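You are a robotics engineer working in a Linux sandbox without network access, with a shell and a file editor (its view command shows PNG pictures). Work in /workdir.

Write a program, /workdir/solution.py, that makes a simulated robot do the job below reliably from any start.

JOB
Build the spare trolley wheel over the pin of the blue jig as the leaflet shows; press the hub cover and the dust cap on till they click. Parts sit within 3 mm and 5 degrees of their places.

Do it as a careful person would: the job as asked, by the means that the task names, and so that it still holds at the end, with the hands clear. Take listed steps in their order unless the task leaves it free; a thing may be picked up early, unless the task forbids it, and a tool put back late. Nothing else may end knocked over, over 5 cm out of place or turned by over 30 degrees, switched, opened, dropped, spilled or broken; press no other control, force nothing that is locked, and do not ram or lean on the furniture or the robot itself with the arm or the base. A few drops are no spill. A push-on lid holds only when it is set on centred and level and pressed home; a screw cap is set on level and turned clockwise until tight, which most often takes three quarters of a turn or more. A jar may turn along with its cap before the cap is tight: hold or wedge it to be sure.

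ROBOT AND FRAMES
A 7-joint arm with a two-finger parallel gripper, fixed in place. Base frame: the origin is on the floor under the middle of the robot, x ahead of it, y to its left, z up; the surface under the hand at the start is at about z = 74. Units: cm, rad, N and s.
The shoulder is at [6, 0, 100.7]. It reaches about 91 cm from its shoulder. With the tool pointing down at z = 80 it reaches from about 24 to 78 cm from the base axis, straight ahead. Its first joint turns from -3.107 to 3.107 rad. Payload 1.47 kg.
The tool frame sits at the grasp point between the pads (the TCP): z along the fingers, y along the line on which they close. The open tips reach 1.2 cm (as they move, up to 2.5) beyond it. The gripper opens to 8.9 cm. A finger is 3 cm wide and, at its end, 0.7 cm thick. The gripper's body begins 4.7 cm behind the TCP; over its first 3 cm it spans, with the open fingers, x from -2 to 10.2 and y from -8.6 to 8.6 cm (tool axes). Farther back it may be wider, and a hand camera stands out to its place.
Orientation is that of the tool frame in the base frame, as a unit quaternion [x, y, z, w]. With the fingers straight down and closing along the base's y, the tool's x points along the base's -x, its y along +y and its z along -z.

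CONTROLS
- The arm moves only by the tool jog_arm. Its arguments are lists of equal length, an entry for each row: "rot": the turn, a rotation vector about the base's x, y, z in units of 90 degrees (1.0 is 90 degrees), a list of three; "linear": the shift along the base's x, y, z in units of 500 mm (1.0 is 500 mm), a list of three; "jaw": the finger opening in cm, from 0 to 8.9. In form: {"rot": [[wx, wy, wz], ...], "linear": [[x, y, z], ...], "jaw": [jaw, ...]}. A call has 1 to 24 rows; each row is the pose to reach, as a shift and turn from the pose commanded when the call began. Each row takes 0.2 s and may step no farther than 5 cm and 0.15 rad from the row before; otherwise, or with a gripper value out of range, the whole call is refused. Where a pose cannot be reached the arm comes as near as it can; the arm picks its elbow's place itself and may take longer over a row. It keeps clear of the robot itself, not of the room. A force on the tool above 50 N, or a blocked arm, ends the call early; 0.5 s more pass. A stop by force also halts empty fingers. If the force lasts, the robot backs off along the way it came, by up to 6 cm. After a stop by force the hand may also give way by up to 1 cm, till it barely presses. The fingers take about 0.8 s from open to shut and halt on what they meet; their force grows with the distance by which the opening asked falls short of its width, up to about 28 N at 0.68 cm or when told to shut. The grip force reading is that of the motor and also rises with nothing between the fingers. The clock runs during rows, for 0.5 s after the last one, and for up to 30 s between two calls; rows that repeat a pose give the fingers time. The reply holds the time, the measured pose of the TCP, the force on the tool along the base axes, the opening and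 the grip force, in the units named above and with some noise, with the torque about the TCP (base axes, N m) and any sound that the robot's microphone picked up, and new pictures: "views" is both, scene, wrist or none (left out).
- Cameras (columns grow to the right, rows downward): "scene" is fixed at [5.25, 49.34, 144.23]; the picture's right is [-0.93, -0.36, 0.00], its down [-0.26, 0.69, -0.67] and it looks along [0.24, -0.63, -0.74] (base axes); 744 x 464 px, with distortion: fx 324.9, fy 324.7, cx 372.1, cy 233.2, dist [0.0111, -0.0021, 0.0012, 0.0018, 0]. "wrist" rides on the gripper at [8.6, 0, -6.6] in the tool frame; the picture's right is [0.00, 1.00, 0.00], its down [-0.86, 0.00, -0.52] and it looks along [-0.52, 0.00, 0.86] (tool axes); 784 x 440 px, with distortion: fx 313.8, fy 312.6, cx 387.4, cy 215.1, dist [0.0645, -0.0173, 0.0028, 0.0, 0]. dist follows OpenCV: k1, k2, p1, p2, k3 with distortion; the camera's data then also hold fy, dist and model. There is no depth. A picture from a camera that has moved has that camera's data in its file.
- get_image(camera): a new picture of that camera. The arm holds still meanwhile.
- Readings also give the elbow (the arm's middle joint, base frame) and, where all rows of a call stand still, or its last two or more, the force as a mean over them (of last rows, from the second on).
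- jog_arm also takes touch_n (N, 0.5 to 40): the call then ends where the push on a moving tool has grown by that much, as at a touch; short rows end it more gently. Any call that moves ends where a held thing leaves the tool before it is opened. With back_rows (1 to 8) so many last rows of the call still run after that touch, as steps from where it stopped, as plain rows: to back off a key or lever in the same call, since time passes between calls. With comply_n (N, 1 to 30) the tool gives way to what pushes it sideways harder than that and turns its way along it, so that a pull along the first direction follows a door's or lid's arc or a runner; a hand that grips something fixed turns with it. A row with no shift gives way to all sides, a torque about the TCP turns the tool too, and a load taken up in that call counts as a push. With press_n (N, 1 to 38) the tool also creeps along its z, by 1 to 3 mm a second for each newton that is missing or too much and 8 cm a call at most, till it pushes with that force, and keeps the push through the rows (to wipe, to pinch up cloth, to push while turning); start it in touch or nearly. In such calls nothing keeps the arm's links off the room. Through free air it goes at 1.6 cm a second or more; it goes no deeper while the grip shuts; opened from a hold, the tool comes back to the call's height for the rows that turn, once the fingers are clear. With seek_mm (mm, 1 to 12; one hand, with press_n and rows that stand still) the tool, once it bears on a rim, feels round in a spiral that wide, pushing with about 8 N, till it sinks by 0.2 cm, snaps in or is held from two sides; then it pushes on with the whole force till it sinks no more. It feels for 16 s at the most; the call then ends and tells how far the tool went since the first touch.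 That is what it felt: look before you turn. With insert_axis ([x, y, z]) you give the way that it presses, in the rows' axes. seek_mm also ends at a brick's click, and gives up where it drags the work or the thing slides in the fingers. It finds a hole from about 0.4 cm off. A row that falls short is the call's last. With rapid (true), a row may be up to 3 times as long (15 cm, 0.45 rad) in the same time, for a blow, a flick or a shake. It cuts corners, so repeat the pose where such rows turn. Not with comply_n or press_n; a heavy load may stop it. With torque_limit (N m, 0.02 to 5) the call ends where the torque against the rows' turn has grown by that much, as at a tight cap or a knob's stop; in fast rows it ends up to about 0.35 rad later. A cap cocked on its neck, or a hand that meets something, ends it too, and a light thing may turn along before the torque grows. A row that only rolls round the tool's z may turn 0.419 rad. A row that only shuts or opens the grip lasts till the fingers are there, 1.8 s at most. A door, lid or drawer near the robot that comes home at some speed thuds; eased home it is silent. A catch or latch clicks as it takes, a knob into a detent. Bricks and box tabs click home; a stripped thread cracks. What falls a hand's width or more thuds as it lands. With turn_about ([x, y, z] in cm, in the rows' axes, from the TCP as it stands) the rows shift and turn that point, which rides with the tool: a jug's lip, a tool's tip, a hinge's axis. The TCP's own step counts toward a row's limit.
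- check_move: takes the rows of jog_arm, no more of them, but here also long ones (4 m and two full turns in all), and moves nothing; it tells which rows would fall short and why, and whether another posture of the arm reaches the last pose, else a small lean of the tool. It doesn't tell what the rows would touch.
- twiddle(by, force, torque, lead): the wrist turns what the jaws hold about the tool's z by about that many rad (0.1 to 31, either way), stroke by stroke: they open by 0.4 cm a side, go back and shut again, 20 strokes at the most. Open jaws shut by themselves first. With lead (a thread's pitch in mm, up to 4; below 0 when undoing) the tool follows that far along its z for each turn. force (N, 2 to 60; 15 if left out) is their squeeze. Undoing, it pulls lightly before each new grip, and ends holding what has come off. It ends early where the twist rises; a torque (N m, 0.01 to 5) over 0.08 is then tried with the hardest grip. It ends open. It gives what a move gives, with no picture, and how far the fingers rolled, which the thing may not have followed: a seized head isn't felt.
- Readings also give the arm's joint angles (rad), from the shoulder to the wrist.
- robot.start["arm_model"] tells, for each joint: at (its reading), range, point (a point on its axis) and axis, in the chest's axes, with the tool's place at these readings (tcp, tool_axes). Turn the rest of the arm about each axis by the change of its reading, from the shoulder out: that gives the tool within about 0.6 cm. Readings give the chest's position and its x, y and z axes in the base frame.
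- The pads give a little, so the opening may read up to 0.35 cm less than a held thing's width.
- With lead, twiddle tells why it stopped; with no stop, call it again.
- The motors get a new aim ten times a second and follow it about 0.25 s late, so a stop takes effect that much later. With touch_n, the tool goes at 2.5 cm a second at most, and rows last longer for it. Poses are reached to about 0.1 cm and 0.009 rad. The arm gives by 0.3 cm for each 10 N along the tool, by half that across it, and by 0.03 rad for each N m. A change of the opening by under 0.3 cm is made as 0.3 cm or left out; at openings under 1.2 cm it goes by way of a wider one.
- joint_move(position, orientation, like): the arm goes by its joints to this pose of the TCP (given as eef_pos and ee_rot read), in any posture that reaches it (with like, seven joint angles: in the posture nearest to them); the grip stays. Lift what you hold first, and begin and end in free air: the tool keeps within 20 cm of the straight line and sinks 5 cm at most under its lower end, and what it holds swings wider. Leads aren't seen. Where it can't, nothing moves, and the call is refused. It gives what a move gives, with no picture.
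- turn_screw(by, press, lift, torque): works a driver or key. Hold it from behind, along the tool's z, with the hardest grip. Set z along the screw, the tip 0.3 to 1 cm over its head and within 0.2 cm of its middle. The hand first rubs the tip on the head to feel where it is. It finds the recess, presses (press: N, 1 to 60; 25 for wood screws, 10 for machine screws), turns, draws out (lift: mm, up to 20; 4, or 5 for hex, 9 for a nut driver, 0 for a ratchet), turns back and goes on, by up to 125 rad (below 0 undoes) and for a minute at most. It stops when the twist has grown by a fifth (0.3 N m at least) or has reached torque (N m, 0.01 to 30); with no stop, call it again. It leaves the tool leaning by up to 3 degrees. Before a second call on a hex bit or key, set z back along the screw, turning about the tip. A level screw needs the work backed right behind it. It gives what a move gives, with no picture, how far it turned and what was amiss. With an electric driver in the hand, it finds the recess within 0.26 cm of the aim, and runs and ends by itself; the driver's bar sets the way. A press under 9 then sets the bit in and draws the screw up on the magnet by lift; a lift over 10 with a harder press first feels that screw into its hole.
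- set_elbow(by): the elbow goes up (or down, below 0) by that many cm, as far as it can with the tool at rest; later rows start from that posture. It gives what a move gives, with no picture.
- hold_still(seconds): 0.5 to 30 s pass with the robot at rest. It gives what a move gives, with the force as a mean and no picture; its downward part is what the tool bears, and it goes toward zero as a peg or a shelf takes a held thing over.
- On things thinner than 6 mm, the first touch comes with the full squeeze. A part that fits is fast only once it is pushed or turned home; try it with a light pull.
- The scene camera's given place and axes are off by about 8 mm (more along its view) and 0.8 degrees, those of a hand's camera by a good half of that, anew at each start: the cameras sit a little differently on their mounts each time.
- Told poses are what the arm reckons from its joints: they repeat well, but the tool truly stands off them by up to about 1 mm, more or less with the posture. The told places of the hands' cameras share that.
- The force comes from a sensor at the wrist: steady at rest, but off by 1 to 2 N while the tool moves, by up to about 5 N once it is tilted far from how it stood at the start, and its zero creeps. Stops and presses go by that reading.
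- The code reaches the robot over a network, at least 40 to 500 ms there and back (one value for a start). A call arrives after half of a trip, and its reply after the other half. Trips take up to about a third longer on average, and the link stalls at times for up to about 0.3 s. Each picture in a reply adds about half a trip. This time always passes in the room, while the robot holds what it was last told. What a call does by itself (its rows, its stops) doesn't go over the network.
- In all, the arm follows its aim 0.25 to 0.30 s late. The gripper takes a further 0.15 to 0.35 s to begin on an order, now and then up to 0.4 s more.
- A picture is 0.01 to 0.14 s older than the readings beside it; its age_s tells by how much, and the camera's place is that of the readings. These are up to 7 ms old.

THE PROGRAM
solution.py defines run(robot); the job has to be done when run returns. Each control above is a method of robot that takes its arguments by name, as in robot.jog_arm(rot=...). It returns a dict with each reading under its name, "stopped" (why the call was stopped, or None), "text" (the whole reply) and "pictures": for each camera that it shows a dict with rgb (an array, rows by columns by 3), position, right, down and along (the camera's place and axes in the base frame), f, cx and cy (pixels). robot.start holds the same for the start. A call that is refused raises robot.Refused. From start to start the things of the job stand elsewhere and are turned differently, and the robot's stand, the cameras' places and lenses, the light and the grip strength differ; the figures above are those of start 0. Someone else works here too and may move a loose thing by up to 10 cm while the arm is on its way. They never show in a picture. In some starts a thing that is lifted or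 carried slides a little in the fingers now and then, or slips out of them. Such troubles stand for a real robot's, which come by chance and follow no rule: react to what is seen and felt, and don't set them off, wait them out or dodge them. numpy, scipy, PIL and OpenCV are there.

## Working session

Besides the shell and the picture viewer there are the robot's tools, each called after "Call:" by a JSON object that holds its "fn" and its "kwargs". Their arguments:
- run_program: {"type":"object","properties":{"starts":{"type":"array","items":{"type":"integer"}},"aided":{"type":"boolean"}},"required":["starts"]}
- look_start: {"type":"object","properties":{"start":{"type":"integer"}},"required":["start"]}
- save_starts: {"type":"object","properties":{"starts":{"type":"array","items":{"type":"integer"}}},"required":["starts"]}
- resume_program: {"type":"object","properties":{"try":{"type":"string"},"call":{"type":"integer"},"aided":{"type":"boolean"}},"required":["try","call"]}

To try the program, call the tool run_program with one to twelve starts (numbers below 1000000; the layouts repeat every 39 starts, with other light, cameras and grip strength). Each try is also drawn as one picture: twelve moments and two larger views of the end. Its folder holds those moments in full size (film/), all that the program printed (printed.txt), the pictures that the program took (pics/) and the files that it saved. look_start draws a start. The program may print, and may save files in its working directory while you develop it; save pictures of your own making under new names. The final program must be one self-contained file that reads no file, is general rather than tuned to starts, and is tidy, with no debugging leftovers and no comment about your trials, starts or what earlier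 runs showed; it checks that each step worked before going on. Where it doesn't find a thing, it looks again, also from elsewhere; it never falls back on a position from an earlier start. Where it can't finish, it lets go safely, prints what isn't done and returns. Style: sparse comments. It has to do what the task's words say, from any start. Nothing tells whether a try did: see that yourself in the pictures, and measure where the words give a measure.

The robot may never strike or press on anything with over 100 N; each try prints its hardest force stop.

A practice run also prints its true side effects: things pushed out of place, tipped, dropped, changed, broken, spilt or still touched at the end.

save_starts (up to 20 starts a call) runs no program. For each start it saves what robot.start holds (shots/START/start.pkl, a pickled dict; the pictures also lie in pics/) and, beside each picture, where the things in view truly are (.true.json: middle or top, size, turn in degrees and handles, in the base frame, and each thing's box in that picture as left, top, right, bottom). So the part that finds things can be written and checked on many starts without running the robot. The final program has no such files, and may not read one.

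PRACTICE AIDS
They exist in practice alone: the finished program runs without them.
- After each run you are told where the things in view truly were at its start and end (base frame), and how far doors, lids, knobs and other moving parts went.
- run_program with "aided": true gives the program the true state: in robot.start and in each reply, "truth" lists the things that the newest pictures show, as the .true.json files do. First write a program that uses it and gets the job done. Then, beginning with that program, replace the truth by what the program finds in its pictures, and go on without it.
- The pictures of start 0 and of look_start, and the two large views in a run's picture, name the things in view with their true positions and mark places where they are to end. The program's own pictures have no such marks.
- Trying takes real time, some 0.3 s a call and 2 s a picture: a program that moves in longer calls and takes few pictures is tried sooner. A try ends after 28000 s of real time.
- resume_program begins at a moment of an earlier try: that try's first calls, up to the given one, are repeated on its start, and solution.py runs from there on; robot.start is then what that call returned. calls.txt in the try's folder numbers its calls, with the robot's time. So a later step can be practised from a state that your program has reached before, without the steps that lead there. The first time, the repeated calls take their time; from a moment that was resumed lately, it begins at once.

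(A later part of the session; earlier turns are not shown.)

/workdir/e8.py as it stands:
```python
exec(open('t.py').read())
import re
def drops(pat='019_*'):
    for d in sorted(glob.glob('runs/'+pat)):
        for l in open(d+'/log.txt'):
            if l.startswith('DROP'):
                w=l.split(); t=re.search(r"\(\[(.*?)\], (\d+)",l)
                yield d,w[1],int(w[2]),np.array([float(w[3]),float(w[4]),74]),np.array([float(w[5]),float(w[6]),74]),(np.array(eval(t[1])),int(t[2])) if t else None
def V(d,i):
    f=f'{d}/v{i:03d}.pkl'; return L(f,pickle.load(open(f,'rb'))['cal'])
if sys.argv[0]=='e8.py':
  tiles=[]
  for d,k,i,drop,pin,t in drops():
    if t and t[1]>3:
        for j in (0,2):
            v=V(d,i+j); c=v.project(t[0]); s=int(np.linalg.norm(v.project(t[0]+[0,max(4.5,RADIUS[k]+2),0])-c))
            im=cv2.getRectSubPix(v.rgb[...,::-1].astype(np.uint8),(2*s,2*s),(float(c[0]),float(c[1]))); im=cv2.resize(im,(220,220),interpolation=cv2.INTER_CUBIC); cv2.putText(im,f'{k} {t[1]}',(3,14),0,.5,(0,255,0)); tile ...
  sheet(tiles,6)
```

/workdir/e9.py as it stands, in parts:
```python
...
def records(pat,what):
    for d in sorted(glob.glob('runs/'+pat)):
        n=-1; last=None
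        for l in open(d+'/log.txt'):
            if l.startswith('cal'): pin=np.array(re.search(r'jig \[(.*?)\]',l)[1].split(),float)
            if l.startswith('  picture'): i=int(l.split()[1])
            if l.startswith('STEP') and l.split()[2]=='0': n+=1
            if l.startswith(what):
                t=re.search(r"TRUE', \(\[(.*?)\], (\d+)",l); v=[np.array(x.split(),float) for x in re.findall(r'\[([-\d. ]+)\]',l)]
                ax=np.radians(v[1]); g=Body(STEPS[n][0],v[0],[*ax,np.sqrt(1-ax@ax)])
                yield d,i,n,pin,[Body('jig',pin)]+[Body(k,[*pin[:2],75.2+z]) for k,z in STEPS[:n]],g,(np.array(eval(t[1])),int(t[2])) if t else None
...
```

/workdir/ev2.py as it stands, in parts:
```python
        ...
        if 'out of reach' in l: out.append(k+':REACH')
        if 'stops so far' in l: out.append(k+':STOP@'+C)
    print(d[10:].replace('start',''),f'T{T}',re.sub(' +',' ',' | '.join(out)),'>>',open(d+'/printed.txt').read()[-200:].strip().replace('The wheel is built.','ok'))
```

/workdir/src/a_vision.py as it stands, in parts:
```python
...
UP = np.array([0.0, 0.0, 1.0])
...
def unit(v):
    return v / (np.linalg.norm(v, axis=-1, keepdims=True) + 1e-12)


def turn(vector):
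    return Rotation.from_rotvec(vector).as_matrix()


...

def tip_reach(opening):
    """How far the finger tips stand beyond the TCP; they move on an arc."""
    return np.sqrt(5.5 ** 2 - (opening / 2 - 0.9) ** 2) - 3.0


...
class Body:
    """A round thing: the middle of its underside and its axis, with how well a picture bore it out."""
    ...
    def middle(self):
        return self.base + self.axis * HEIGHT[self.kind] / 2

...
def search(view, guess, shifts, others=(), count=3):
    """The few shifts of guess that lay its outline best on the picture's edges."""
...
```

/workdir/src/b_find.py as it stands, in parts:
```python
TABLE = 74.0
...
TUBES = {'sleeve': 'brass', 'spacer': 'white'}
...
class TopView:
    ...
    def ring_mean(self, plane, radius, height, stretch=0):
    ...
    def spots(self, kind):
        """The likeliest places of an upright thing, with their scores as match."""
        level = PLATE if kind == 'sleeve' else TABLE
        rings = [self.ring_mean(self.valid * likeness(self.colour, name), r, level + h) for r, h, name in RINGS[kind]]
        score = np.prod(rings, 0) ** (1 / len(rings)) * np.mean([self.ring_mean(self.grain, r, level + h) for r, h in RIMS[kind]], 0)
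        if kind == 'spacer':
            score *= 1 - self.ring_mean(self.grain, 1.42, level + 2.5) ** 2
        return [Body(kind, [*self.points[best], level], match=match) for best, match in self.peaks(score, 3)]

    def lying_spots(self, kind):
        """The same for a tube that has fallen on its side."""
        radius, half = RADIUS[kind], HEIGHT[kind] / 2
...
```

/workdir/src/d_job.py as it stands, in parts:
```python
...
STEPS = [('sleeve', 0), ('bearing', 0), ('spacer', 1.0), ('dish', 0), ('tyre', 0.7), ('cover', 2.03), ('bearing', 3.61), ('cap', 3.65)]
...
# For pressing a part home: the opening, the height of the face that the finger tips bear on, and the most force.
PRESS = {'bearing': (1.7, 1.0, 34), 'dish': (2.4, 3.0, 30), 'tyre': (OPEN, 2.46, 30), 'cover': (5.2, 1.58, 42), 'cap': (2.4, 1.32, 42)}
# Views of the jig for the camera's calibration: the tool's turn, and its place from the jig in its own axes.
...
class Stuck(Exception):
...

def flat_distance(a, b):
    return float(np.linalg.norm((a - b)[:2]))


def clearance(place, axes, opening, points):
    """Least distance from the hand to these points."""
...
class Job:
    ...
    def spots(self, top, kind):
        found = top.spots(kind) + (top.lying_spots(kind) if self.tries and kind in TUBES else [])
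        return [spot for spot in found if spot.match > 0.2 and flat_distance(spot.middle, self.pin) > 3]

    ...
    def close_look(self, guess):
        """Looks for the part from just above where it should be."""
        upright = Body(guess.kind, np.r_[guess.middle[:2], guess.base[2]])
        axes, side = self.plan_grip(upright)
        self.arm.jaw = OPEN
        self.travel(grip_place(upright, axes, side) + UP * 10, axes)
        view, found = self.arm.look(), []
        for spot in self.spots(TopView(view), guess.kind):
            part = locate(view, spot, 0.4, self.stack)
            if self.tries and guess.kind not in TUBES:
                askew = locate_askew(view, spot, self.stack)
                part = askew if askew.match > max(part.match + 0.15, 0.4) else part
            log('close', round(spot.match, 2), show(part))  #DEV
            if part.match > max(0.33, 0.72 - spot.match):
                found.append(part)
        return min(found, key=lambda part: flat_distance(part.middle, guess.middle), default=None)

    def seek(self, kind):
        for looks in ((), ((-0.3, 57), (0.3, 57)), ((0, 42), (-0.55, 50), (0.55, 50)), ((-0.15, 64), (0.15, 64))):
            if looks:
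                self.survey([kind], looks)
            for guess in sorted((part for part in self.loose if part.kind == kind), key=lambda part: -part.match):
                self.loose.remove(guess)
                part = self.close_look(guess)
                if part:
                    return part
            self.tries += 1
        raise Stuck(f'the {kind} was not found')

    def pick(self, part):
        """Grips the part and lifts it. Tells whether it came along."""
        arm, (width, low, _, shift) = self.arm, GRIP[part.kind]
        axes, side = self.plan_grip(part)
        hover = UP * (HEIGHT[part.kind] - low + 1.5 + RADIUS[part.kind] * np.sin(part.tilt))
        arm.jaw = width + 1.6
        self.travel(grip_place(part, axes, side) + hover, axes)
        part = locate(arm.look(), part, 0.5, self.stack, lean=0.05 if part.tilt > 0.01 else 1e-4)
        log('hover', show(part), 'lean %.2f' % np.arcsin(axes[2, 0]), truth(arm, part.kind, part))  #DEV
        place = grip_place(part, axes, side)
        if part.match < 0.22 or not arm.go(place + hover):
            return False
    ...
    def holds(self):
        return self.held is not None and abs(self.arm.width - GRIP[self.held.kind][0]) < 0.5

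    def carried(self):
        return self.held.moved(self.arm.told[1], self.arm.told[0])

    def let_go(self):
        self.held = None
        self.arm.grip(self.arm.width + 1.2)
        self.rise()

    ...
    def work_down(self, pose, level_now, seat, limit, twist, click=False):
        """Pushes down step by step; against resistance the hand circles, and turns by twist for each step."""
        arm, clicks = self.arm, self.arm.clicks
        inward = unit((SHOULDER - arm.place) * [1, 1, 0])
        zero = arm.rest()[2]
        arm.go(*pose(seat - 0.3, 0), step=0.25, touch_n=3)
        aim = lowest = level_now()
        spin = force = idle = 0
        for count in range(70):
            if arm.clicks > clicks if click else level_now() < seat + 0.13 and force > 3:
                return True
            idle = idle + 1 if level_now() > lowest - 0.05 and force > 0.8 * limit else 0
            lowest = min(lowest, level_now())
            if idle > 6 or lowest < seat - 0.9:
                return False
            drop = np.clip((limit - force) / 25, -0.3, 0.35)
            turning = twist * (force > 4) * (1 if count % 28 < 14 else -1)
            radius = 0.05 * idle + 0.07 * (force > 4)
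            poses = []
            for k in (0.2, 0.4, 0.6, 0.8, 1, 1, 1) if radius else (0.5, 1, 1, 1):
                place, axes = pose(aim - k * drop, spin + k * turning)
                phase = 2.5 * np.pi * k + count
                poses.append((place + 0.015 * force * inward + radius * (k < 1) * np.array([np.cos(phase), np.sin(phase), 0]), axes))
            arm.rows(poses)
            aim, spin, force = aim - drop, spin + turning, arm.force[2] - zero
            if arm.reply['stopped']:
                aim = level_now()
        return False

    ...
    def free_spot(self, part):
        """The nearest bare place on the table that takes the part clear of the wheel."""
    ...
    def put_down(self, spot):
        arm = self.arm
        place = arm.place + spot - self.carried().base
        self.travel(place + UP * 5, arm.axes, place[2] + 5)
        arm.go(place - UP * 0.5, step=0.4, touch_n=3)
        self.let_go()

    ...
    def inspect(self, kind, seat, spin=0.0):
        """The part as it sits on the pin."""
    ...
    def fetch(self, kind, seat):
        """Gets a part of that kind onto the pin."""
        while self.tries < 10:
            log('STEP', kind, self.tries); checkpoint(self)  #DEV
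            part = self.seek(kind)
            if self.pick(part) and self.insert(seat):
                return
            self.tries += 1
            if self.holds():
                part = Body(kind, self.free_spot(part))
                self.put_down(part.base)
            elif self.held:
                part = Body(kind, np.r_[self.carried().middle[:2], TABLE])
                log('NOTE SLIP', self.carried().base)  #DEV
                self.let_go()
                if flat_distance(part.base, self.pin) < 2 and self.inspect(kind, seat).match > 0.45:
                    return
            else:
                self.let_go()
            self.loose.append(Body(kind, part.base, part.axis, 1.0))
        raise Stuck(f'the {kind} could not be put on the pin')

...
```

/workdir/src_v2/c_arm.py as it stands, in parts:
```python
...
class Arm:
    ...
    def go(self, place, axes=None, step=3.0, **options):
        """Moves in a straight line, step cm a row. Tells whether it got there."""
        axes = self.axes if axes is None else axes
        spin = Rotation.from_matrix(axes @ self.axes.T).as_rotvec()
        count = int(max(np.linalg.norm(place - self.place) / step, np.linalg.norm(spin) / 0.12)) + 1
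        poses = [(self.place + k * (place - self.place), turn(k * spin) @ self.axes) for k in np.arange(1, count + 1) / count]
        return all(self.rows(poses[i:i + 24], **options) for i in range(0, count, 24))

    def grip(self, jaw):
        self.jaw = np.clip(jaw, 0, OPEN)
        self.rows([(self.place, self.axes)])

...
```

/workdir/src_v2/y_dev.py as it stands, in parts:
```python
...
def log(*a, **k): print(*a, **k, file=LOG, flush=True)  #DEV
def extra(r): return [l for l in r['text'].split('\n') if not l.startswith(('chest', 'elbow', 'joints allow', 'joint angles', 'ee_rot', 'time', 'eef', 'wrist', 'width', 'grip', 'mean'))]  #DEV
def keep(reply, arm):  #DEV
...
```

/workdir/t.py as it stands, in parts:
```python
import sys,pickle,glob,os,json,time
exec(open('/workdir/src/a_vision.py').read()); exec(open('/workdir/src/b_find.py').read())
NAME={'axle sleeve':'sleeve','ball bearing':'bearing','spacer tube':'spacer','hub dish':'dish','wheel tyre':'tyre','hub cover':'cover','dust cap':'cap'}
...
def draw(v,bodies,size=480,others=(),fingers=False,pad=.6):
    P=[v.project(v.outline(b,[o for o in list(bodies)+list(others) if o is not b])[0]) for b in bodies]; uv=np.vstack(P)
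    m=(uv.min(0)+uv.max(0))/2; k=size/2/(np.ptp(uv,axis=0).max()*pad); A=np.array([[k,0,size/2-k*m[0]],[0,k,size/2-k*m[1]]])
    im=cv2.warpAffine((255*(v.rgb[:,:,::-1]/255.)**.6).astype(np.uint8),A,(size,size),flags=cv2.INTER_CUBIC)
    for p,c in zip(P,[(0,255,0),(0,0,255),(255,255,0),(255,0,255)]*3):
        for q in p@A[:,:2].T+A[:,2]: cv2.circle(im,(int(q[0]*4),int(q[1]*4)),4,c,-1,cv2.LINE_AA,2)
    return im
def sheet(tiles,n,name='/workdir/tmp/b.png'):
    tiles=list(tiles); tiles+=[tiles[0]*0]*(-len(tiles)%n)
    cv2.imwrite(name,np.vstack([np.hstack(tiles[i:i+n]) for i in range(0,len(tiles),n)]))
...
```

```bash
cd /workdir && sed -i "s/if 'stops so far' in l/if 'passed its limit' in l/" ev2.py && sed -i "s/'grip', 'mean'))/'grip', 'mean', 'stops so'))/" src/y_dev.py && cat > pr.py <<'EOF'
import sys,re,glob
kind=sys.argv[2]
for d in sorted(glob.glob(f'runs/{sys.argv[1]}_*')):
    seq=[];k=''
    for l in open(d+'/log.txt'):
        if l.startswith('STEP'): k=l.split()[1]
        if l.startswith('inspect'): seq=[]
        m=re.match(r' +\d+ [\d.]+ \[(.*?)\] F \[(.*?)\]',l)
        if m: seq.append((float(m[1].split()[2]),float(m[2].split()[2]),'!' if 'passed its' in l else '*' if 'snap' in l else ''))
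        if l.startswith('pressed') and k==kind:
            z0=seq[-1][0]-float(l.split()[2]); print(d[-3:],' '.join(f'{z-z0:.1f}/{f:.0f}{s}' for z,f,s in seq[4:]))
EOF
python pr.py '0[12][08]' bearing | grep -v "^t" | cut -c1-230
```

```text
Traceback (most recent call last):
  File "/workdir/pr.py", line 5, in <module>
    for l in open(d+'/log.txt'):
             ~~~~^^^^^^^^^^^^^^
FileNotFoundError: [Errno 2] No such file or directory: 'runs/010_start39/log.txt'
```

```bash
cd /workdir && (python pr.py 018 bearing; python pr.py 020 bearing) | cut -c1-200
```

```text
103 0.3/6 0.3/12 0.0/11
103 5.0/4 4.8/8 4.8/12 4.5/14 4.5/19 4.4/26 4.1/26 3.7/25
104 4.5/0 4.2/-0 3.8/0 3.5/-0 3.1/0 2.8/0 2.5/0 2.1/0 1.8/0 1.4/0 1.0/0 0.7/0 0.3/0 0.2/4 0.1/8 0.0/11
104 4.8/4 4.7/8 4.5/11 4.3/14 3.9/12 3.7/14
107 4.9/4 4.2/-0 4.1/4 4.1/9 3.1/-0 2.8/-0 2.4/-0 2.1/0 1.8/-0 1.4/-0 1.0/-0 0.7/0 0.3/0 0.2/3 0.1/7 0.1/11
107 5.0/4 4.8/8 4.7/12 4.6/15 3.7/9
112 4.5/0 4.2/0 3.8/0 3.4/0 3.1/-0 2.8/0 2.5/1 2.5/7 2.3/10 1.3/0 1.0/0 0.7/0 0.4/0 0.3/5 0.2/8 0.2/13 0.0/17
112 4.5/5 4.5/10 4.5/14 4.2/17 4.2/20 4.1/24 3.8/24 3.7/26
t79 4.9/5 4.8/9 4.7/13 4.7/18 4.6/22 4.4/22 2.5/-0 2.1/0 1.8/0 1.5/0 1.0/0 0.7/0 0.3/0 0.2/3 0.1/6
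t79 5.0/4 4.8/6 4.7/10 4.3/10 4.3/14 4.3/19 4.3/23 4.2/29 4.2/33 4.2/37 4.2/38 4.2/39 4.2/39 4.2/39 4.2/40
t81 4.9/3 4.9/9 4.8/12 3.6/0 3.3/0 3.0/0 2.6/0 2.2/0 1.8/0 1.5/0 1.2/0 0.9/0 0.5/0 0.2/2 0.1/7
t81 4.9/3 4.8/7 4.7/11 4.2/9 4.2/15 4.0/16 3.7/17
t85 4.9/5 4.8/8 4.8/13 4.7/16 4.6/21 4.6/25 4.3/26 2.1/-0 1.8/0 1.4/-0 1.1/0 0.7/-0 0.4/0 0.0/-0
t94 4.8/5 4.7/9 4.7/13 4.4/15 4.2/16 2.7/0 2.4/0 2.0/0 1.7/0 1.4/0 1.0/0 0.8/3 0.3/1 0.0/2
t94 5.0/5 4.2/1 4.1/3 4.1/8 4.0/13 3.9/16 3.9/21 3.7/23
t95 0.9/5 0.9/12 0.9/15 0.7/18 0.6/21 0.6/28 0.0/22
t95 4.9/4 4.5/7 4.4/9 4.3/14 4.3/19 4.2/21 4.1/26 4.1/32 3.7/2!
t96 4.7/3 4.7/8 4.5/10 4.5/16 4.5/20 3.6/12 3.2/13 2.1/-0 1.7/-0 1.4/-0 1.0/-0 0.7/-0 0.4/-0 0.2/4 0.1/8
t96 4.8/3 4.8/7 4.5/10 3.7/5
t97 3.7/4 3.7/9 3.6/13 3.3/13 3.0/13 2.6/12 1.7/9 0.9/0 0.6/0 0.2/0 0.1/4
t97 5.0/4 4.8/8 4.8/12 4.7/15 4.2/12 4.2/16 4.1/19 3.9/22 3.7/23
130 3.4/5 3.4/11 2.3/0 2.0/0 1.6/1 1.3/1 1.0/1 0.6/1 0.3/1 0.1/5
130 4.6/5 4.6/12 4.5/14 4.1/14 3.8/15 3.8/21 3.7/26 3.7/30
131 4.9/5 4.3/0 3.9/0 3.5/0 3.2/0 3.1/4 2.5/0 2.2/0 1.8/0 1.4/-0 1.1/0 0.8/0 0.4/0 0.3/4 0.2/8 0.1/12
131 4.5/5 4.3/7 4.3/12 4.3/17 4.2/22 4.0/23 3.7/25
132 4.9/5 4.7/8 4.7/13 4.7/17 4.6/20 4.5/25 4.3/27 2.2/-0 1.9/-0 1.6/-0 1.1/0 0.8/-0 0.5/-0 0.1/-0 0.0/4
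132 4.9/5 4.7/7 4.2/5 4.2/10 4.2/14 3.7/2! 3.7/8
133 5.0/5 4.9/8 3.9/-0 3.6/-0 3.3/-0 2.9/-0 2.6/-0 2.2/-0 1.8/-0 1.5/-1 1.2/-0 0.8/-0 0.4/-0 0.1/-0 0.0/4
133 5.0/5 4.4/3 4.4/8 4.3/12 4.3/15 4.2/19 4.0/22 3.8/23 3.8/28 3.7/31 3.7/33 3.7/33 3.7/33
134 1.8/6 1.7/12 1.7/16 1.5/19 1.2/19 0.9/19 0.0/12
134 4.9/4 4.7/8 4.7/12 4.6/15 4.5/19 4.1/16 4.0/22 3.7/21
135 4.9/6 4.8/7 4.8/14 4.8/19 4.7/23 4.4/24 2.5/0 2.2/-0 1.8/0 1.5/0 1.1/0 0.7/-0 0.4/0 0.0/0 0.0/4
135 4.6/1 4.6/7 4.5/11 4.3/13 3.9/10 3.7/15
136 4.5/4 4.4/9 4.4/12 4.4/16 4.3/20 4.2/22 4.1/28 3.7/24
137 5.0/5 4.7/8 4.7/12 3.6/0 3.2/-0 2.9/0 2.5/0 2.2/0 1.8/0 1.5/0 1.1/0 0.7/0 0.4/0 0.1/0 0.0/4
137 4.9/4 4.8/7 4.8/11 4.6/14 4.5/18 4.1/17 4.0/19 3.8/21 3.7/24
138 5.0/5 4.8/8 3.9/0 3.5/0 3.2/0 2.8/0 2.5/0 2.2/-0 1.8/0 1.5/0 1.1/0 0.8/-0 0.5/0 0.1/0 0.0/5
138 5.0/5 4.8/8 4.6/10 4.6/15 4.4/19 3.7/2! 3.7/8
139 4.9/4 4.8/7 4.7/12 4.5/15 4.5/18 2.8/-0 2.5/0 2.2/0 1.7/0 1.4/0 1.2/2 0.7/0 0.4/-0 0.2/4 -0.0/6
139 4.9/5 4.7/7 4.7/13 4.6/15 4.5/21 4.1/19 3.8/20 3.7/24
t79 4.9/5 4.8/8 4.7/11 3.6/0 3.2/1 2.8/1 2.5/1 2.2/0 1.8/0 1.4/0 1.1/0 0.8/1 0.4/0 0.1/0 0.0/5
t79 4.4/5 4.4/10 4.3/12 4.3/16 4.2/21 4.1/24 3.8/24 3.7/29
t98 5.0/4 4.8/7 4.8/12 4.2/9 3.3/-0 2.9/-0 2.5/-0 2.2/-0 1.8/0 1.5/-0 1.1/-0 0.8/-0 0.5/-0 0.1/0 0.0/5
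t98 4.9/4 4.8/6 4.8/10 4.6/14 4.6/17 4.4/20 4.0/18 3.8/21 3.8/25 3.7/30
```

```bash
cd /workdir && grep -h "^close" runs/020_*/log.txt | awk '{print $3, $2, $NF}' | sort -k1,1 -k3,3n | awk '{a[$1]=a[$1]" "$2"/"$3} END{for(k in a) print k":"a[k]}' | cut -c1-420; python - <<'EOF'
import sys; sys.argv=['x']
exec(open('/workdir/e9.py').read())
tiles=[]
for d in ('runs/020_start131','runs/020_start98'):
  for l in open(d+'/log.txt'):
    if l.startswith('  picture'): i=int(l.split()[1])
    if l.startswith('hover') and len(tiles)<12 and l.split()[1] in('bearing','sleeve','spacer'):
        v=[np.array(x.split(),float) for x in re.findall(r'\[([-\d. ]+)\]',l)]
        im=draw(V(d,i),[Body(l.split()[1],v[0])],330); cv2.putText(im,re.search(r' m (\S+)',l)[1],(3,14),0,.5,(0,255,0)); tiles.append(im)
sheet(tiles,4)
EOF
```

```text
spacer: 0.21/0.20 0.27/0.20 0.28/0.20 0.21/0.27 0.24/0.28 0.21/0.38 0.2/0.39 0.21/0.50 0.47/0.51 0.56/0.51 0.7/0.57 0.25/0.59 0.62/0.67 0.58/0.70 0.47/0.72 0.69/0.73 0.34/0.78 0.54/0.78 0.56/0.78 0.45/0.79 0.54/0.79 0.67/0.80 0.74/0.92
dish: 0.65/0.55 0.65/0.56 0.58/0.63 0.55/0.66 0.53/0.72 0.59/0.72 0.6/0.73 0.64/0.73 0.56/0.75 0.65/0.76 0.56/0.79 0.54/0.80 0.59/0.81 0.63/0.81
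cap: 0.71/0.63 0.5/0.65 0.65/0.65 0.65/0.68 0.7/0.69 0.71/0.71 0.78/0.71 0.66/0.72 0.68/0.73 0.78/0.73 0.52/0.75 0.71/0.75 0.81/0.76 0.86/0.76 0.67/0.77 0.55/0.78 0.69/0.80 0.77/0.82
tyre: 0.23/0.08 0.23/0.08 0.2/0.09 0.21/0.10 0.21/0.10 0.21/0.11 0.63/0.51 0.48/0.60 0.56/0.60 0.52/0.63 0.54/0.64 0.59/0.64 0.53/0.66 0.55/0.69 0.65/0.69 0.55/0.70 0.6/0.70 0.61/0.70 0.49/0.71 0.55/0.71 0.56/0.74
bearing: 0.24/0.16 0.26/0.17 0.3/0.17 0.22/0.18 0.31/0.18 0.31/0.18 0.37/0.18 0.33/0.19 0.23/0.23 0.2/0.25 0.7/0.39 0.72/0.40 0.6/0.47 0.65/0.50 0.59/0.52 0.61/0.52 0.57/0.56 0.41/0.57 0.59/0.57 0.64/0.58 0.68/0.59 0.57/0.62 0.57/0.64 0.28/0.66 0.63/0.66 0.59/0.67 0.62/0.68 0.65/0.69 0.54/0.70 0.57/0.71 0.49/0.72 0.52/0.73 0.58/0.73 0.61/0.74 0.65/0.75 0.68/0.75 0.56/0.76 0.46/0.79 0.56/0.79 0.67/0.82 0.7/0.84
cover: 0.6/0.45 0.54/0.56 0.55/0.57 0.55/0.60 0.53/0.61 0.54/0.62 0.56/0.63 0.58/0.69 0.65/0.69 0.47/0.71 0.58/0.74 0.63/0.75 0.63/0.77
sleeve: 0.33/0.55 0.36/0.56 0.45/0.64 0.35/0.65 0.38/0.71 0.33/0.72 0.4/0.78 0.35/0.79 0.53/0.80 0.47/0.81 0.48/0.81 0.44/0.84
```

View /workdir/tmp/b.png

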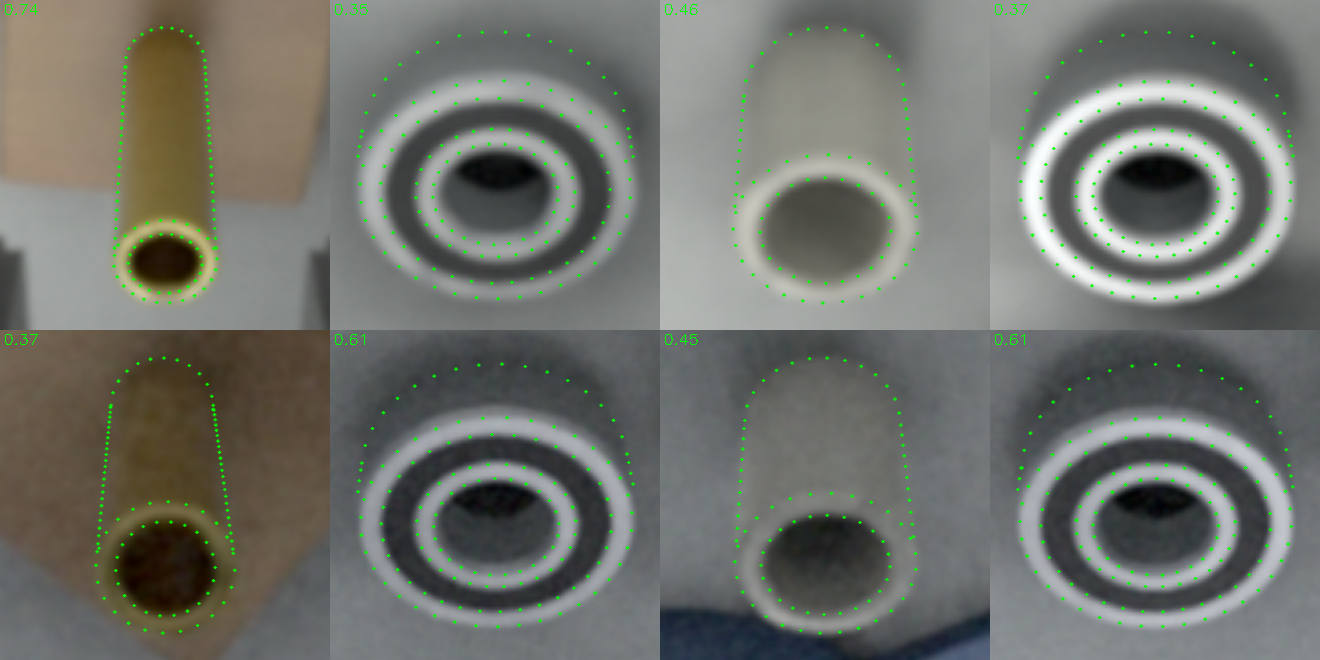

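```bash
cd /workdir && python - <<'EOF'
import sys; sys.argv=['x']
exec(open('/workdir/e9.py').read())
tiles=[]
for d in sorted(glob.glob('runs/020_*')):
  for l in open(d+'/log.txt'):
    if l.startswith('  picture'): i=int(l.split()[1])
    if l.startswith('close') and float(l.split()[1])<.42 and float(l.split()[-1])>.3 and l.split()[2]!='sleeve':
        v=[np.array(x.split(),float) for x in re.findall(r'\[([-\d. ]+)\]',l)]; ax=np.radians(v[1]); print(d,l.strip())
        im=draw(V(d,i),[Body(l.split()[2],v[0],[*ax,np.sqrt(max(0,1-ax@ax))])],260,pad=1.2); cv2.putText(im,l.split()[1]+'/'+l.split()[-1],(3,14),0,.5,(0,255,0)); tiles.append(im)
sheet(tiles,4)
EOF
```

```text
runs/020_start131 close 0.25 spacer [64.7  25.9  73.99] ax [-0. -0.] m 0.59
runs/020_start136 close 0.34 spacer [70.43 20.55 74.  ] ax [-0. -0.] m 0.78
runs/020_start137 close 0.28 bearing [ 38.1  -48.49  74.  ] ax [ 0. -0.] m 0.66
runs/020_start138 close 0.2 spacer [63.69  5.39 74.  ] ax [ 0. -0.] m 0.39
runs/020_start138 close 0.21 spacer [63.69  5.45 74.  ] ax [ 0. -0.] m 0.38
runs/020_start79 close 0.21 spacer [66.45 13.34 73.99] ax [-0. -0.] m 0.50
runs/020_start98 close 0.41 bearing [ 38.13 -48.51  74.  ] ax [-0.  0.] m 0.57
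```

View /workdir/tmp/b.png

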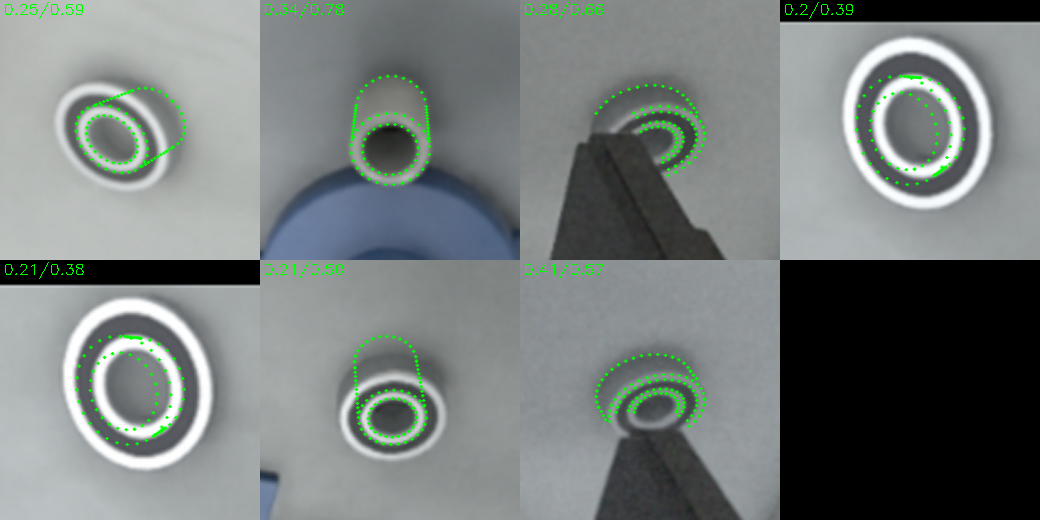

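```bash
cd /workdir && python - <<'EOF'
p='src/a_vision.py'; s=open(p).read()
s=s.replace('''def tip_reach(''','''def flat_distance(a, b):
    return float(np.linalg.norm((a - b)[:2]))


def tip_reach(''')
open(p,'w').write(s)
p='src/b_find.py'; s=open(p).read()
s=s.replace('''        if kind == 'spacer':
            score *= 1 - self.ring_mean(self.grain, 1.42, level + 2.5) ** 2
''','''        if kind == 'spacer':
            # The inner ring of a bearing looks much the same.
            score *= 1 - self.ring_mean(self.grain, 1.42, level + 2.5) ** 2
            for bearing in self.spots('bearing'):
                score *= (bearing.match < 0.45) | (np.linalg.norm(self.points - bearing.base[:2], axis=-1) > 2.2)
''')
open(p,'w').write(s)
p='src/d_job.py'; s=open(p).read()
s=s.replace('''def flat_distance(a, b):
    return float(np.linalg.norm((a - b)[:2]))


''','')
s=s.replace('''            if part.match > max(0.33, 0.72 - spot.match):
                found.append(part)
        return min(found, key=lambda part: flat_distance(part.middle, guess.middle), default=None)
''','''            doubt = max(0, 1 - spot.match - part.match)
            if part.match > 0.25 and doubt < 0.28:
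                found.append((flat_distance(part.middle, guess.middle) + 40 * doubt, part))
        return min(found, key=lambda option: option[0])[1] if found else None
''')
s=s.replace('''        spin = force = idle = 0
''','''        spin = force = idle = 0
        wanted = limit if click else 8
''')
s=s.replace('''            idle = idle + 1 if level_now() > lowest - 0.05 and force > 0.8 * limit else 0
            lowest = min(lowest, level_now())
''','''            stuck = level_now() > lowest - 0.06
            idle = idle + 1 if stuck and force > 0.8 * limit else 0
            wanted = min(limit, wanted + 2.5 * (stuck and force > wanted - 4))
            lowest = min(lowest, level_now())
''')
s=s.replace("drop = np.clip((limit - force) / 25, -0.3, 0.35)","drop = np.clip((wanted - force) / 25, -0.3, 0.35)")
s=s.replace("level_now() < seat + 0.13 and force > 3","level_now() < seat + 0.15 and force > 3")
s=s.replace("'bearing': (1.7, 1.0, 34)","'bearing': (1.7, 1.0, 38)")
i=s.index("            self.tries += 1\n            if self.holds():"); j=s.index("        raise Stuck(f'the {kind} could not be put")
s=s[:i]+'''            self.tries += 1
            self.loose = [other for other in self.loose if other.kind != kind]
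            if self.holds():
                self.loose.append(Body(kind, self.free_spot(part)))
                self.put_down(self.loose[-1].base)
            elif self.held:
                self.loose.append(Body(kind, np.r_[self.carried().middle[:2], TABLE]))
                log('NOTE SLIP', self.carried().base)  #DEV
                self.let_go()
                if flat_distance(self.loose[-1].base, self.pin) < 2 and self.inspect(kind, seat).match > 0.45:
                    return
            else:
                self.let_go()
'''+s[j:]
open(p,'w').write(s)
EOF
cat > x5.py <<'EOF'

del STEPS[3:]
_sight = Job.sight
DROPPED = set()
def sight(self):
    arm, kind = self.arm, self.held.kind
    if kind in TUBES and kind not in DROPPED:
        DROPPED.add(kind)
        rng = np.random.default_rng(int(abs(arm.correction[0]) * 1e6) + len(DROPPED))
        way = unit((self.pin - arm.place) * [1, 1, 0])
        arm.go(arm.place + UP * rng.uniform(1.5, 4) + way * 0.1, turn(arm.axes[:, 1] * rng.choice([-1, 1]) * rng.uniform(.25, .4)) @ arm.axes)
        arm.jaw = arm.width + 1.0
        arm.go(arm.place + UP * 3 + way * rng.uniform(0, 2), step=1)
        arm.grip(0)
        return False
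    return _sight(self)
Job.sight = sight
EOF
./build.sh x5.py
```

```text
(no output)
```

Call:
{"fn": "run_program", "kwargs": {"starts": [140,141,142,143,144,145], "aided": true}}

```text
start 140: the program ran to its end; ended at 378 s after 202 calls; force stops 0; side effects: none; picture: runs/021_start140/film.png
truly, at the start (base frame, cm): axle sleeve middle [74.8, 4.0, 77.7], turned -60.0 degrees; ball bearing middle [55.9, 22.7, 74.5], turned 8.0 degrees; spacer tube middle [60.0, 13.4, 75.3], turned -158.0 degrees; hub dish middle [77.3, 39.0, 75.5], turned -115.0 degrees; wheel tyre middle [55.9, 40.8, 75.2], turned 106.0 degrees; ball bearing middle [71.5, 15.1, 74.5], turned 137.0 degrees; hub cover middle [51.9, 9.1, 75.3], turned 96.0 degrees; dust cap middle [73.8, 27.1, 74.6], turned 64.0 degrees
truly, at the end (base frame, cm): axle sleeve middle [65.5, 21.0, 77.7], turned -32.0 degrees; ball bearing middle [65.5, 21.0, 75.7], turned 40.0 degrees; spacer tube middle [58.6, -7.6, 74.9], turned 63.0 degrees; hub dish middle [77.3, 39.0, 75.5], turned -115.0 degrees; wheel tyre middle [55.9, 40.8, 75.2], turned 106.0 degrees; ball bearing middle [71.5, 15.1, 74.5], turned 137.0 degrees; hub cover middle [51.9, 9.1, 75.3], turned 96.0 degrees; dust cap middle [73.8, 27.1, 74.6], turned 64.0 degrees; wheel leaflet middle [96.9, 24.5, 87.3], turned -91.0 degrees; peg block middle [74.8, 4.0, 75.3], turned -60.0 degrees; thumb nut middle [79.0, 52.8, 74.8], turned 90.0 degrees; thumb nut middle [72.2, 53.2, 74.8], turned 90.0 degrees
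truly, parts that move: flat brown box left back ear turns from 90 (shut) to 0 (open) degrees: 0 at the start, 0 to 0 on the way, 0 at the end; flat brown box left lid wing turns from 90 (shut) to 0 (open) degrees: 0 at the start, 0 to 0 on the way, 0 at the end; flat brown box lid turns from 90 (shut) to 0 (open) degrees: -0 at the start, -0 to -0 on the way, -0 at the end; flat brown box left side turns from 90 (shut) to 0 (open) degrees: 0 at the start, 0 to 0 on the way, 0 at the end; flat brown box lid flap turns from 90 (shut) to 0 (open) degrees: 0 at the start, 0 to 0 on the way, 0 at the end; flat brown box left front ear turns from 90 (shut) to 0 (open) degrees: -0 at the start, -0 to -0 on the way, -0 at the end; flat brown box back wall turns from 90 (shut) to 0 (open) degrees: -0 at the start, -0 to -0 on the way, -0 at the end
Not done: the spacer was not found; the spacer is not fitted

start 141: the program ran to its end; ended at 173 s after 107 calls; force stops 0; side effects: none; picture: runs/021_start141/film.png
truly, at the start (base frame, cm): axle sleeve middle [78.2, -0.4, 77.7], turned -60.0 degrees; ball bearing middle [75.6, 6.6, 74.5], turned 107.0 degrees; spacer tube middle [75.8, 22.4, 75.3], turned 121.0 degrees; hub dish middle [69.8, 31.9, 75.5], turned 64.0 degrees; wheel tyre middle [54.2, 32.1, 75.2], turned 179.0 degrees; ball bearing middle [72.9, 13.2, 74.5], turned 152.0 degrees; hub cover middle [58.7, 0.5, 75.3], turned -13.0 degrees; dust cap middle [67.8, -14.7, 74.6], turned -129.0 degrees; flat brown box left side middle [47.8, -23.8, 74.1], turned to 0.0 degrees (shut 90.0, open 0.0); flat brown box middle [47.8, -36.0, 74.1], turned -90.0 degrees; flat brown box left front ear middle [38.6, -23.8, 74.1], turned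 to -0.0 degrees (shut 90.0, open 0.0); flat brown box front wall middle [38.7, -36.0, 74.1], turned to -0.0 degrees (shut 90.0, open 0.0); flat brown box wall top middle [35.8, -36.0, 74.1], turned to -0.0 degrees (shut 90.0, open 0.0); ink carton middle [41.0, -15.6, 74.9], turned -86.0 degrees; flat brown box left back ear middle [57.0, -23.8, 74.1], turned to 0.0 degrees (shut 90.0, open 0.0); flat brown box back wall middle [57.0, -36.0, 74.1], turned to -0.0 degrees (shut 90.0, open 0.0)
truly, at the end (base frame, cm): axle sleeve middle [85.5, 2.3, 74.6], turned 177.0 degrees; ball bearing middle [75.6, 6.6, 74.5], turned 107.0 degrees; spacer tube middle [75.8, 22.4, 75.3], turned 121.0 degrees; hub dish middle [69.8, 31.9, 75.5], turned 64.0 degrees; wheel tyre middle [54.2, 32.1, 75.2], turned 179.0 degrees; ball bearing middle [72.9, 13.2, 74.5], turned 152.0 degrees; hub cover middle [58.7, 0.5, 75.3], turned -13.0 degrees; dust cap middle [67.8, -14.7, 74.6], turned -129.0 degrees; wheel leaflet middle [97.1, 9.9, 87.3], turned -91.0 degrees; peg block middle [78.2, -0.4, 75.3], turned -60.0 degrees; flat brown box left lid wing middle [66.0, -24.9, 74.1], turned to 0.0 degrees (shut 90.0, open 0.0); cable carton middle [54.5, -15.8, 74.8], turned -93.0 degrees; box leaflet middle [92.9, -36.0, 87.3], turned -90.0 degrees; flat brown box left back ear middle [57.0, -23.8, 74.1], turned to 0.0 degrees (shut 90.0, open 0.0); flat brown box lid flap middle [73.9, -36.0, 74.1], turned to 0.0 degrees (shut 90.0, open 0.0); flat brown box lid middle [65.7, -36.0, 74.1], turned to -0.0 degrees (shut 90.0, open 0.0)
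truly, parts that move: flat brown box left side turns from 90 (shut) to 0 (open) degrees: 0 at the start, 0 to 0 on the way, 0 at the end; flat brown box left front ear turns from 90 (shut) to 0 (open) degrees: -0 at the start, -0 to -0 on the way, -0 at the end; flat brown box front wall turns from 90 (shut) to 0 (open) degrees: -0 at the start, -0 to -0 on the way, -0 at the end; flat brown box wall top turns from 90 (shut) to 0 (open) degrees: -0 at the start, -0 to -0 on the way, -0 at the end; flat brown box left back ear turns from 90 (shut) to 0 (open) degrees: 0 at the start, 0 to 0 on the way, 0 at the end; flat brown box back wall turns from 90 (shut) to 0 (open) degrees: -0 at the start, -0 to -0 on the way, -0 at the end; flat brown box left lid wing turns from 90 (shut) to 0 (open) degrees: 0 at the start, 0 to 0 on the way, 0 at the end; flat brown box lid flap turns from 90 (shut) to 0 (open) degrees: 0 at the start, 0 to 0 on the way, 0 at the end
Not done: the sleeve could not be put on the pin; the sleeve is not fitted; the bearing is not fitted; the spacer is not fitted

start 142: the program ran to its end; ended at 384 s after 242 calls; force stops 0; side effects: none; picture: runs/021_start142/film.png
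truly, at the start (base frame, cm): axle sleeve middle [68.7, -5.3, 77.7], turned -70.0 degrees; ball bearing middle [51.0, 6.8, 74.5], turned -81.0 degrees; spacer tube middle [44.7, 2.8, 75.3], turned 171.0 degrees; hub dish middle [57.6, 27.2, 75.5], turned 42.0 degrees; wheel tyre middle [39.0, 23.9, 75.2], turned 18.0 degrees; ball bearing middle [56.8, -14.1, 74.5], turned -60.0 degrees; hub cover middle [55.6, -4.7, 75.3], turned 173.0 degrees; dust cap middle [40.9, 10.5, 74.6], turned 53.0 degrees; retaining ring middle [48.0, 43.3, 74.6], turned 90.0 degrees; retaining ring middle [55.2, 43.0, 74.6], turned 90.0 degrees; retaining ring middle [47.5, 50.5, 74.6], turned 90.0 degrees; retaining ring middle [54.8, 50.3, 74.6], turned 90.0 degrees; thumb nut middle [62.2, 43.2, 74.8], turned 90.0 degrees
truly, at the end (base frame, cm): axle sleeve middle [55.5, 11.0, 77.7], turned 0.0 degrees; ball bearing middle [55.5, 11.0, 75.7], turned -109.0 degrees; spacer tube middle [49.7, -0.7, 74.9], turned 122.0 degrees; hub dish middle [57.6, 27.2, 75.5], turned 42.0 degrees; wheel tyre middle [39.0, 23.9, 75.2], turned 18.0 degrees; ball bearing middle [56.8, -14.1, 74.5], turned -60.0 degrees; hub cover middle [55.6, -4.7, 75.3], turned 173.0 degrees; dust cap middle [40.9, 10.5, 74.6], turned 53.0 degrees; cable carton middle [44.5, -20.8, 74.8], turned -93.0 degrees; peg block middle [68.7, -5.3, 75.3], turned -70.0 degrees; ink carton middle [31.0, -20.6, 74.9], turned -86.0 degrees; flat brown box left back ear middle [47.0, -28.8, 74.1], turned to 0.0 degrees (shut 90.0, open 0.0); flat brown box left side middle [37.8, -28.8, 74.1], turned to 0.0 degrees (shut 90.0, open 0.0); flat brown box left lid wing middle [56.0, -29.9, 74.1], turned to 0.0 degrees (shut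 90.0, open 0.0); flat brown box left front ear middle [28.6, -28.8, 74.1], turned to -0.0 degrees (shut 90.0, open 0.0)
truly, parts that move: flat brown box left back ear turns from 90 (shut) to 0 (open) degrees: 0 at the start, 0 to 0 on the way, 0 at the end; flat brown box left side turns from 90 (shut) to 0 (open) degrees: 0 at the start, 0 to 0 on the way, 0 at the end; flat brown box left lid wing turns from 90 (shut) to 0 (open) degrees: 0 at the start, 0 to 0 on the way, 0 at the end; flat brown box lid turns from 90 (shut) to 0 (open) degrees: -0 at the start, -0 to -0 on the way, -0 at the end; flat brown box lid flap turns from 90 (shut) to 0 (open) degrees: 0 at the start, 0 to 0 on the way, 0 at the end; flat brown box left front ear turns from 90 (shut) to 0 (open) degrees: -0 at the start, -0 to -0 on the way, -0 at the end; flat brown box back wall turns from 90 (shut) to 0 (open) degrees: -0 at the start, -0 to -0 on the way, -0 at the end; flat brown box front wall turns from 90 (shut) to 0 (open) degrees: -0 at the start, -0 to -0 on the way, -0 at the end
Not done: the spacer could not be put on the pin; the spacer is not fitted

start 143: the program ran to its end; ended at 367 s after 186 calls; force stops 2, the hardest at 67 N; side effects: none; picture: runs/021_start143/film.png
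truly, at the start (base frame, cm): axle sleeve middle [59.0, -3.1, 77.7], turned -97.0 degrees; ball bearing middle [68.9, 15.3, 74.5], turned -1.0 degrees; spacer tube middle [63.1, 12.3, 75.3], turned -137.0 degrees; hub dish middle [59.2, 30.3, 75.5], turned -86.0 degrees; wheel tyre middle [36.3, 25.0, 75.2], turned -142.0 degrees; ball bearing middle [76.6, 35.5, 74.5], turned -20.0 degrees; hub cover middle [46.6, 7.1, 75.3], turned -97.0 degrees; dust cap middle [59.9, -14.4, 74.6], turned -9.0 degrees; peg block middle [59.0, -3.1, 75.3], turned -97.0 degrees; cable carton middle [44.5, -20.8, 74.8], turned -93.0 degrees; ink carton middle [31.0, -20.6, 74.9], turned -86.0 degrees; flat brown box left side middle [37.8, -28.8, 74.1], turned to 0.0 degrees (shut 90.0, open 0.0)
truly, at the end (base frame, cm): axle sleeve middle [55.5, 11.0, 77.7], turned 38.0 degrees; ball bearing middle [55.5, 11.0, 75.7], turned 19.0 degrees; spacer tube middle [58.3, 11.4, 76.1], turned -83.0 degrees; hub dish middle [59.2, 30.3, 75.5], turned -86.0 degrees; wheel tyre middle [36.3, 25.0, 75.2], turned -142.0 degrees; ball bearing middle [76.6, 35.5, 74.5], turned -20.0 degrees; hub cover middle [46.6, 7.1, 75.3], turned -97.0 degrees; dust cap middle [59.9, -14.4, 74.6], turned -9.0 degrees; wheel leaflet middle [87.4, 4.5, 87.3], turned -90.0 degrees; peg block middle [59.0, -3.1, 75.3], turned -97.0 degrees; box leaflet middle [82.9, -41.0, 87.3], turned -90.0 degrees
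truly, parts that move: flat brown box left side turns from 90 (shut) to 0 (open) degrees: 0 at the start, 0 to 0 on the way, 0 at the end; flat brown box left back ear turns from 90 (shut) to 0 (open) degrees: 0 at the start, 0 to 0 on the way, 0 at the end; flat brown box left lid wing turns from 90 (shut) to 0 (open) degrees: 0 at the start, 0 to 0 on the way, 0 at the end; flat brown box left front ear turns from 90 (shut) to 0 (open) degrees: -0 at the start, -0 to -0 on the way, -0 at the end; flat brown box lid turns from 90 (shut) to 0 (open) degrees: -0 at the start, -0 to -0 on the way, -0 at the end; flat brown box back wall turns from 90 (shut) to 0 (open) degrees: -0 at the start, -0 to -0 on the way, -0 at the end; flat brown box front wall turns from 90 (shut) to 0 (open) degrees: -0 at the start, -0 to -0 on the way, -0 at the end; flat brown box wall top turns from 90 (shut) to 0 (open) degrees: -0 at the start, -0 to -0 on the way, -0 at the end
Not done: the spacer was not found; the spacer is not fitted

start 144: the program ran to its end; ended at 235 s after 156 calls; force stops 0; side effects: none; picture: runs/021_start144/film.png
truly, at the start (base frame, cm): axle sleeve middle [65.7, 10.4, 77.7], turned -56.0 degrees; ball bearing middle [58.1, 2.6, 74.5], turned -48.0 degrees; spacer tube middle [56.2, -6.3, 75.3], turned 21.0 degrees; hub dish middle [65.1, 26.9, 75.5], turned -51.0 degrees; wheel tyre middle [42.3, 29.3, 75.2], turned -164.0 degrees; ball bearing middle [70.2, 39.8, 74.5], turned -29.0 degrees; hub cover middle [44.5, 5.1, 75.3], turned 101.0 degrees; dust cap middle [70.1, -8.8, 74.6], turned 180.0 degrees; retaining ring middle [48.0, 48.3, 74.6], turned 90.0 degrees; retaining ring middle [55.2, 48.0, 74.6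], turned 90.0 degrees; retaining ring middle [47.5, 55.5, 74.6], turned 90.0 degrees; thumb nut middle [62.2, 48.2, 74.8], turned 90.0 degrees; retaining ring middle [54.8, 55.3, 74.6], turned 90.0 degrees; retaining ring middle [62.0, 55.4, 74.6], turned 90.0 degrees; thumb nut middle [69.0, 47.8, 74.8], turned 90.0 degrees; peg block middle [65.7, 10.4, 75.3], turned -56.0 degrees
truly, at the end (base frame, cm): axle sleeve middle [55.5, 16.0, 77.7], turned -60.0 degrees; ball bearing middle [55.5, 16.0, 75.7], turned 39.0 degrees; spacer tube middle [55.5, 16.0, 77.5], turned -176.0 degrees; hub dish middle [65.1, 26.9, 75.5], turned -51.0 degrees; wheel tyre middle [42.3, 29.3, 75.2], turned -164.0 degrees; ball bearing middle [70.2, 39.8, 74.5], turned -29.0 degrees; hub cover middle [44.5, 5.1, 75.3], turned 101.0 degrees; dust cap middle [70.1, -8.8, 74.6], turned 180.0 degrees; peg block middle [65.7, 10.4, 75.3], turned -56.0 degrees; wheel leaflet middle [85.7, 19.3, 87.3], turned -94.0 degrees; retaining ring middle [55.2, 48.0, 74.6], turned 90.0 degrees; thumb nut middle [62.2, 48.2, 74.8], turned 90.0 degrees; retaining ring middle [48.0, 48.3, 74.6], turned 90.0 degrees; cable carton middle [44.5, -15.8, 74.8], turned -93.0 degrees; thumb nut middle [69.0, 47.8, 74.8], turned 90.0 degrees
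truly, parts that move: flat brown box left back ear turns from 90 (shut) to 0 (open) degrees: 0 at the start, 0 to 0 on the way, 0 at the end; flat brown box left lid wing turns from 90 (shut) to 0 (open) degrees: 0 at the start, 0 to 0 on the way, 0 at the end; flat brown box left side turns from 90 (shut) to 0 (open) degrees: 0 at the start, 0 to 0 on the way, 0 at the end; flat brown box left front ear turns from 90 (shut) to 0 (open) degrees: -0 at the start, -0 to -0 on the way, -0 at the end; flat brown box lid turns from 90 (shut) to 0 (open) degrees: -0 at the start, -0 to -0 on the way, -0 at the end; flat brown box lid flap turns from 90 (shut) to 0 (open) degrees: 0 at the start, 0 to 0 on the way, 0 at the end; flat brown box back wall turns from 90 (shut) to 0 (open) degrees: -0 at the start, -0 to -0 on the way, -0 at the end
The wheel is built.

start 145: the program ran to its end; ended at 195 s after 104 calls; force stops 0; side effects: none; picture: runs/021_start145/film.png
truly, at the start (base frame, cm): axle sleeve middle [67.7, -12.6, 77.7], turned -67.0 degrees; ball bearing middle [63.2, 20.2, 74.5], turned 47.0 degrees; spacer tube middle [65.1, -5.6, 75.3], turned 35.0 degrees; hub dish middle [76.4, 9.1, 75.5], turned 180.0 degrees; wheel tyre middle [49.6, 16.4, 75.2], turned 151.0 degrees; ball bearing middle [74.0, -23.5, 74.5], turned -171.0 degrees; hub cover middle [55.5, -0.1, 75.3], turned 77.0 degrees; dust cap middle [77.0, -12.6, 74.6], turned 152.0 degrees; ink carton middle [41.0, -25.6, 74.9], turned -86.0 degrees; cable carton middle [54.5, -25.8, 74.8], turned -93.0 degrees; flat brown box left front ear middle [38.6, -33.8, 74.1], turned to -0.0 degrees (shut 90.0, open 0.0); flat brown box left side middle [47.8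, -33.8, 74.1], turned to 0.0 degrees (shut 90.0, open 0.0); flat brown box left back ear middle [57.0, -33.8, 74.1], turned to 0.0 degrees (shut 90.0, open 0.0); peg block middle [67.7, -12.6, 75.3], turned -67.0 degrees; flat brown box front wall middle [38.7, -46.0, 74.1], turned to -0.0 degrees (shut 90.0, open 0.0); flat brown box middle [47.8, -46.0, 74.1], turned -90.0 degrees
truly, at the end (base frame, cm): axle sleeve middle [85.4, 2.4, 74.6], turned 21.0 degrees; ball bearing middle [63.2, 20.2, 74.5], turned 47.0 degrees; spacer tube middle [65.1, -5.6, 75.3], turned 35.0 degrees; hub dish middle [76.4, 9.1, 75.5], turned 180.0 degrees; wheel tyre middle [49.6, 16.4, 75.2], turned 151.0 degrees; ball bearing middle [74.0, -23.5, 74.5], turned -171.0 degrees; hub cover middle [55.5, -0.1, 75.3], turned 77.0 degrees; dust cap middle [77.0, -12.6, 74.6], turned 152.0 degrees; wheel leaflet middle [96.7, 6.0, 87.3], turned -90.0 degrees; peg block middle [67.7, -12.5, 75.3], turned -67.0 degrees; thumb nut middle [79.0, 37.8, 74.8], turned 90.0 degrees; thumb nut middle [72.2, 38.2, 74.8], turned 90.0 degrees; retaining ring middle [65.2, 38.0, 74.6], turned 90.0 degrees; steel ball middle [79.5, 45.3, 75.9], turned 90.0 degrees; cable carton middle [54.5, -25.8, 74.8], turned -93.0 degrees
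truly, parts that move: flat brown box left front ear turns from 90 (shut) to 0 (open) degrees: -0 at the start, -0 to -0 on the way, -0 at the end; flat brown box left side turns from 90 (shut) to 0 (open) degrees: 0 at the start, 0 to 0 on the way, 0 at the end; flat brown box left back ear turns from 90 (shut) to 0 (open) degrees: 0 at the start, 0 to 0 on the way, 0 at the end; flat brown box front wall turns from 90 (shut) to 0 (open) degrees: -0 at the start, -0 to -0 on the way, -0 at the end; flat brown box left lid wing turns from 90 (shut) to 0 (open) degrees: 0 at the start, 0 to 0 on the way, 0 at the end; flat brown box lid turns from 90 (shut) to 0 (open) degrees: -0 at the start, -0 to -0 on the way, -0 at the end
Not done: the sleeve could not be put on the pin; the sleeve is not fitted; the bearing is not fitted; the spacer is not fitted
```

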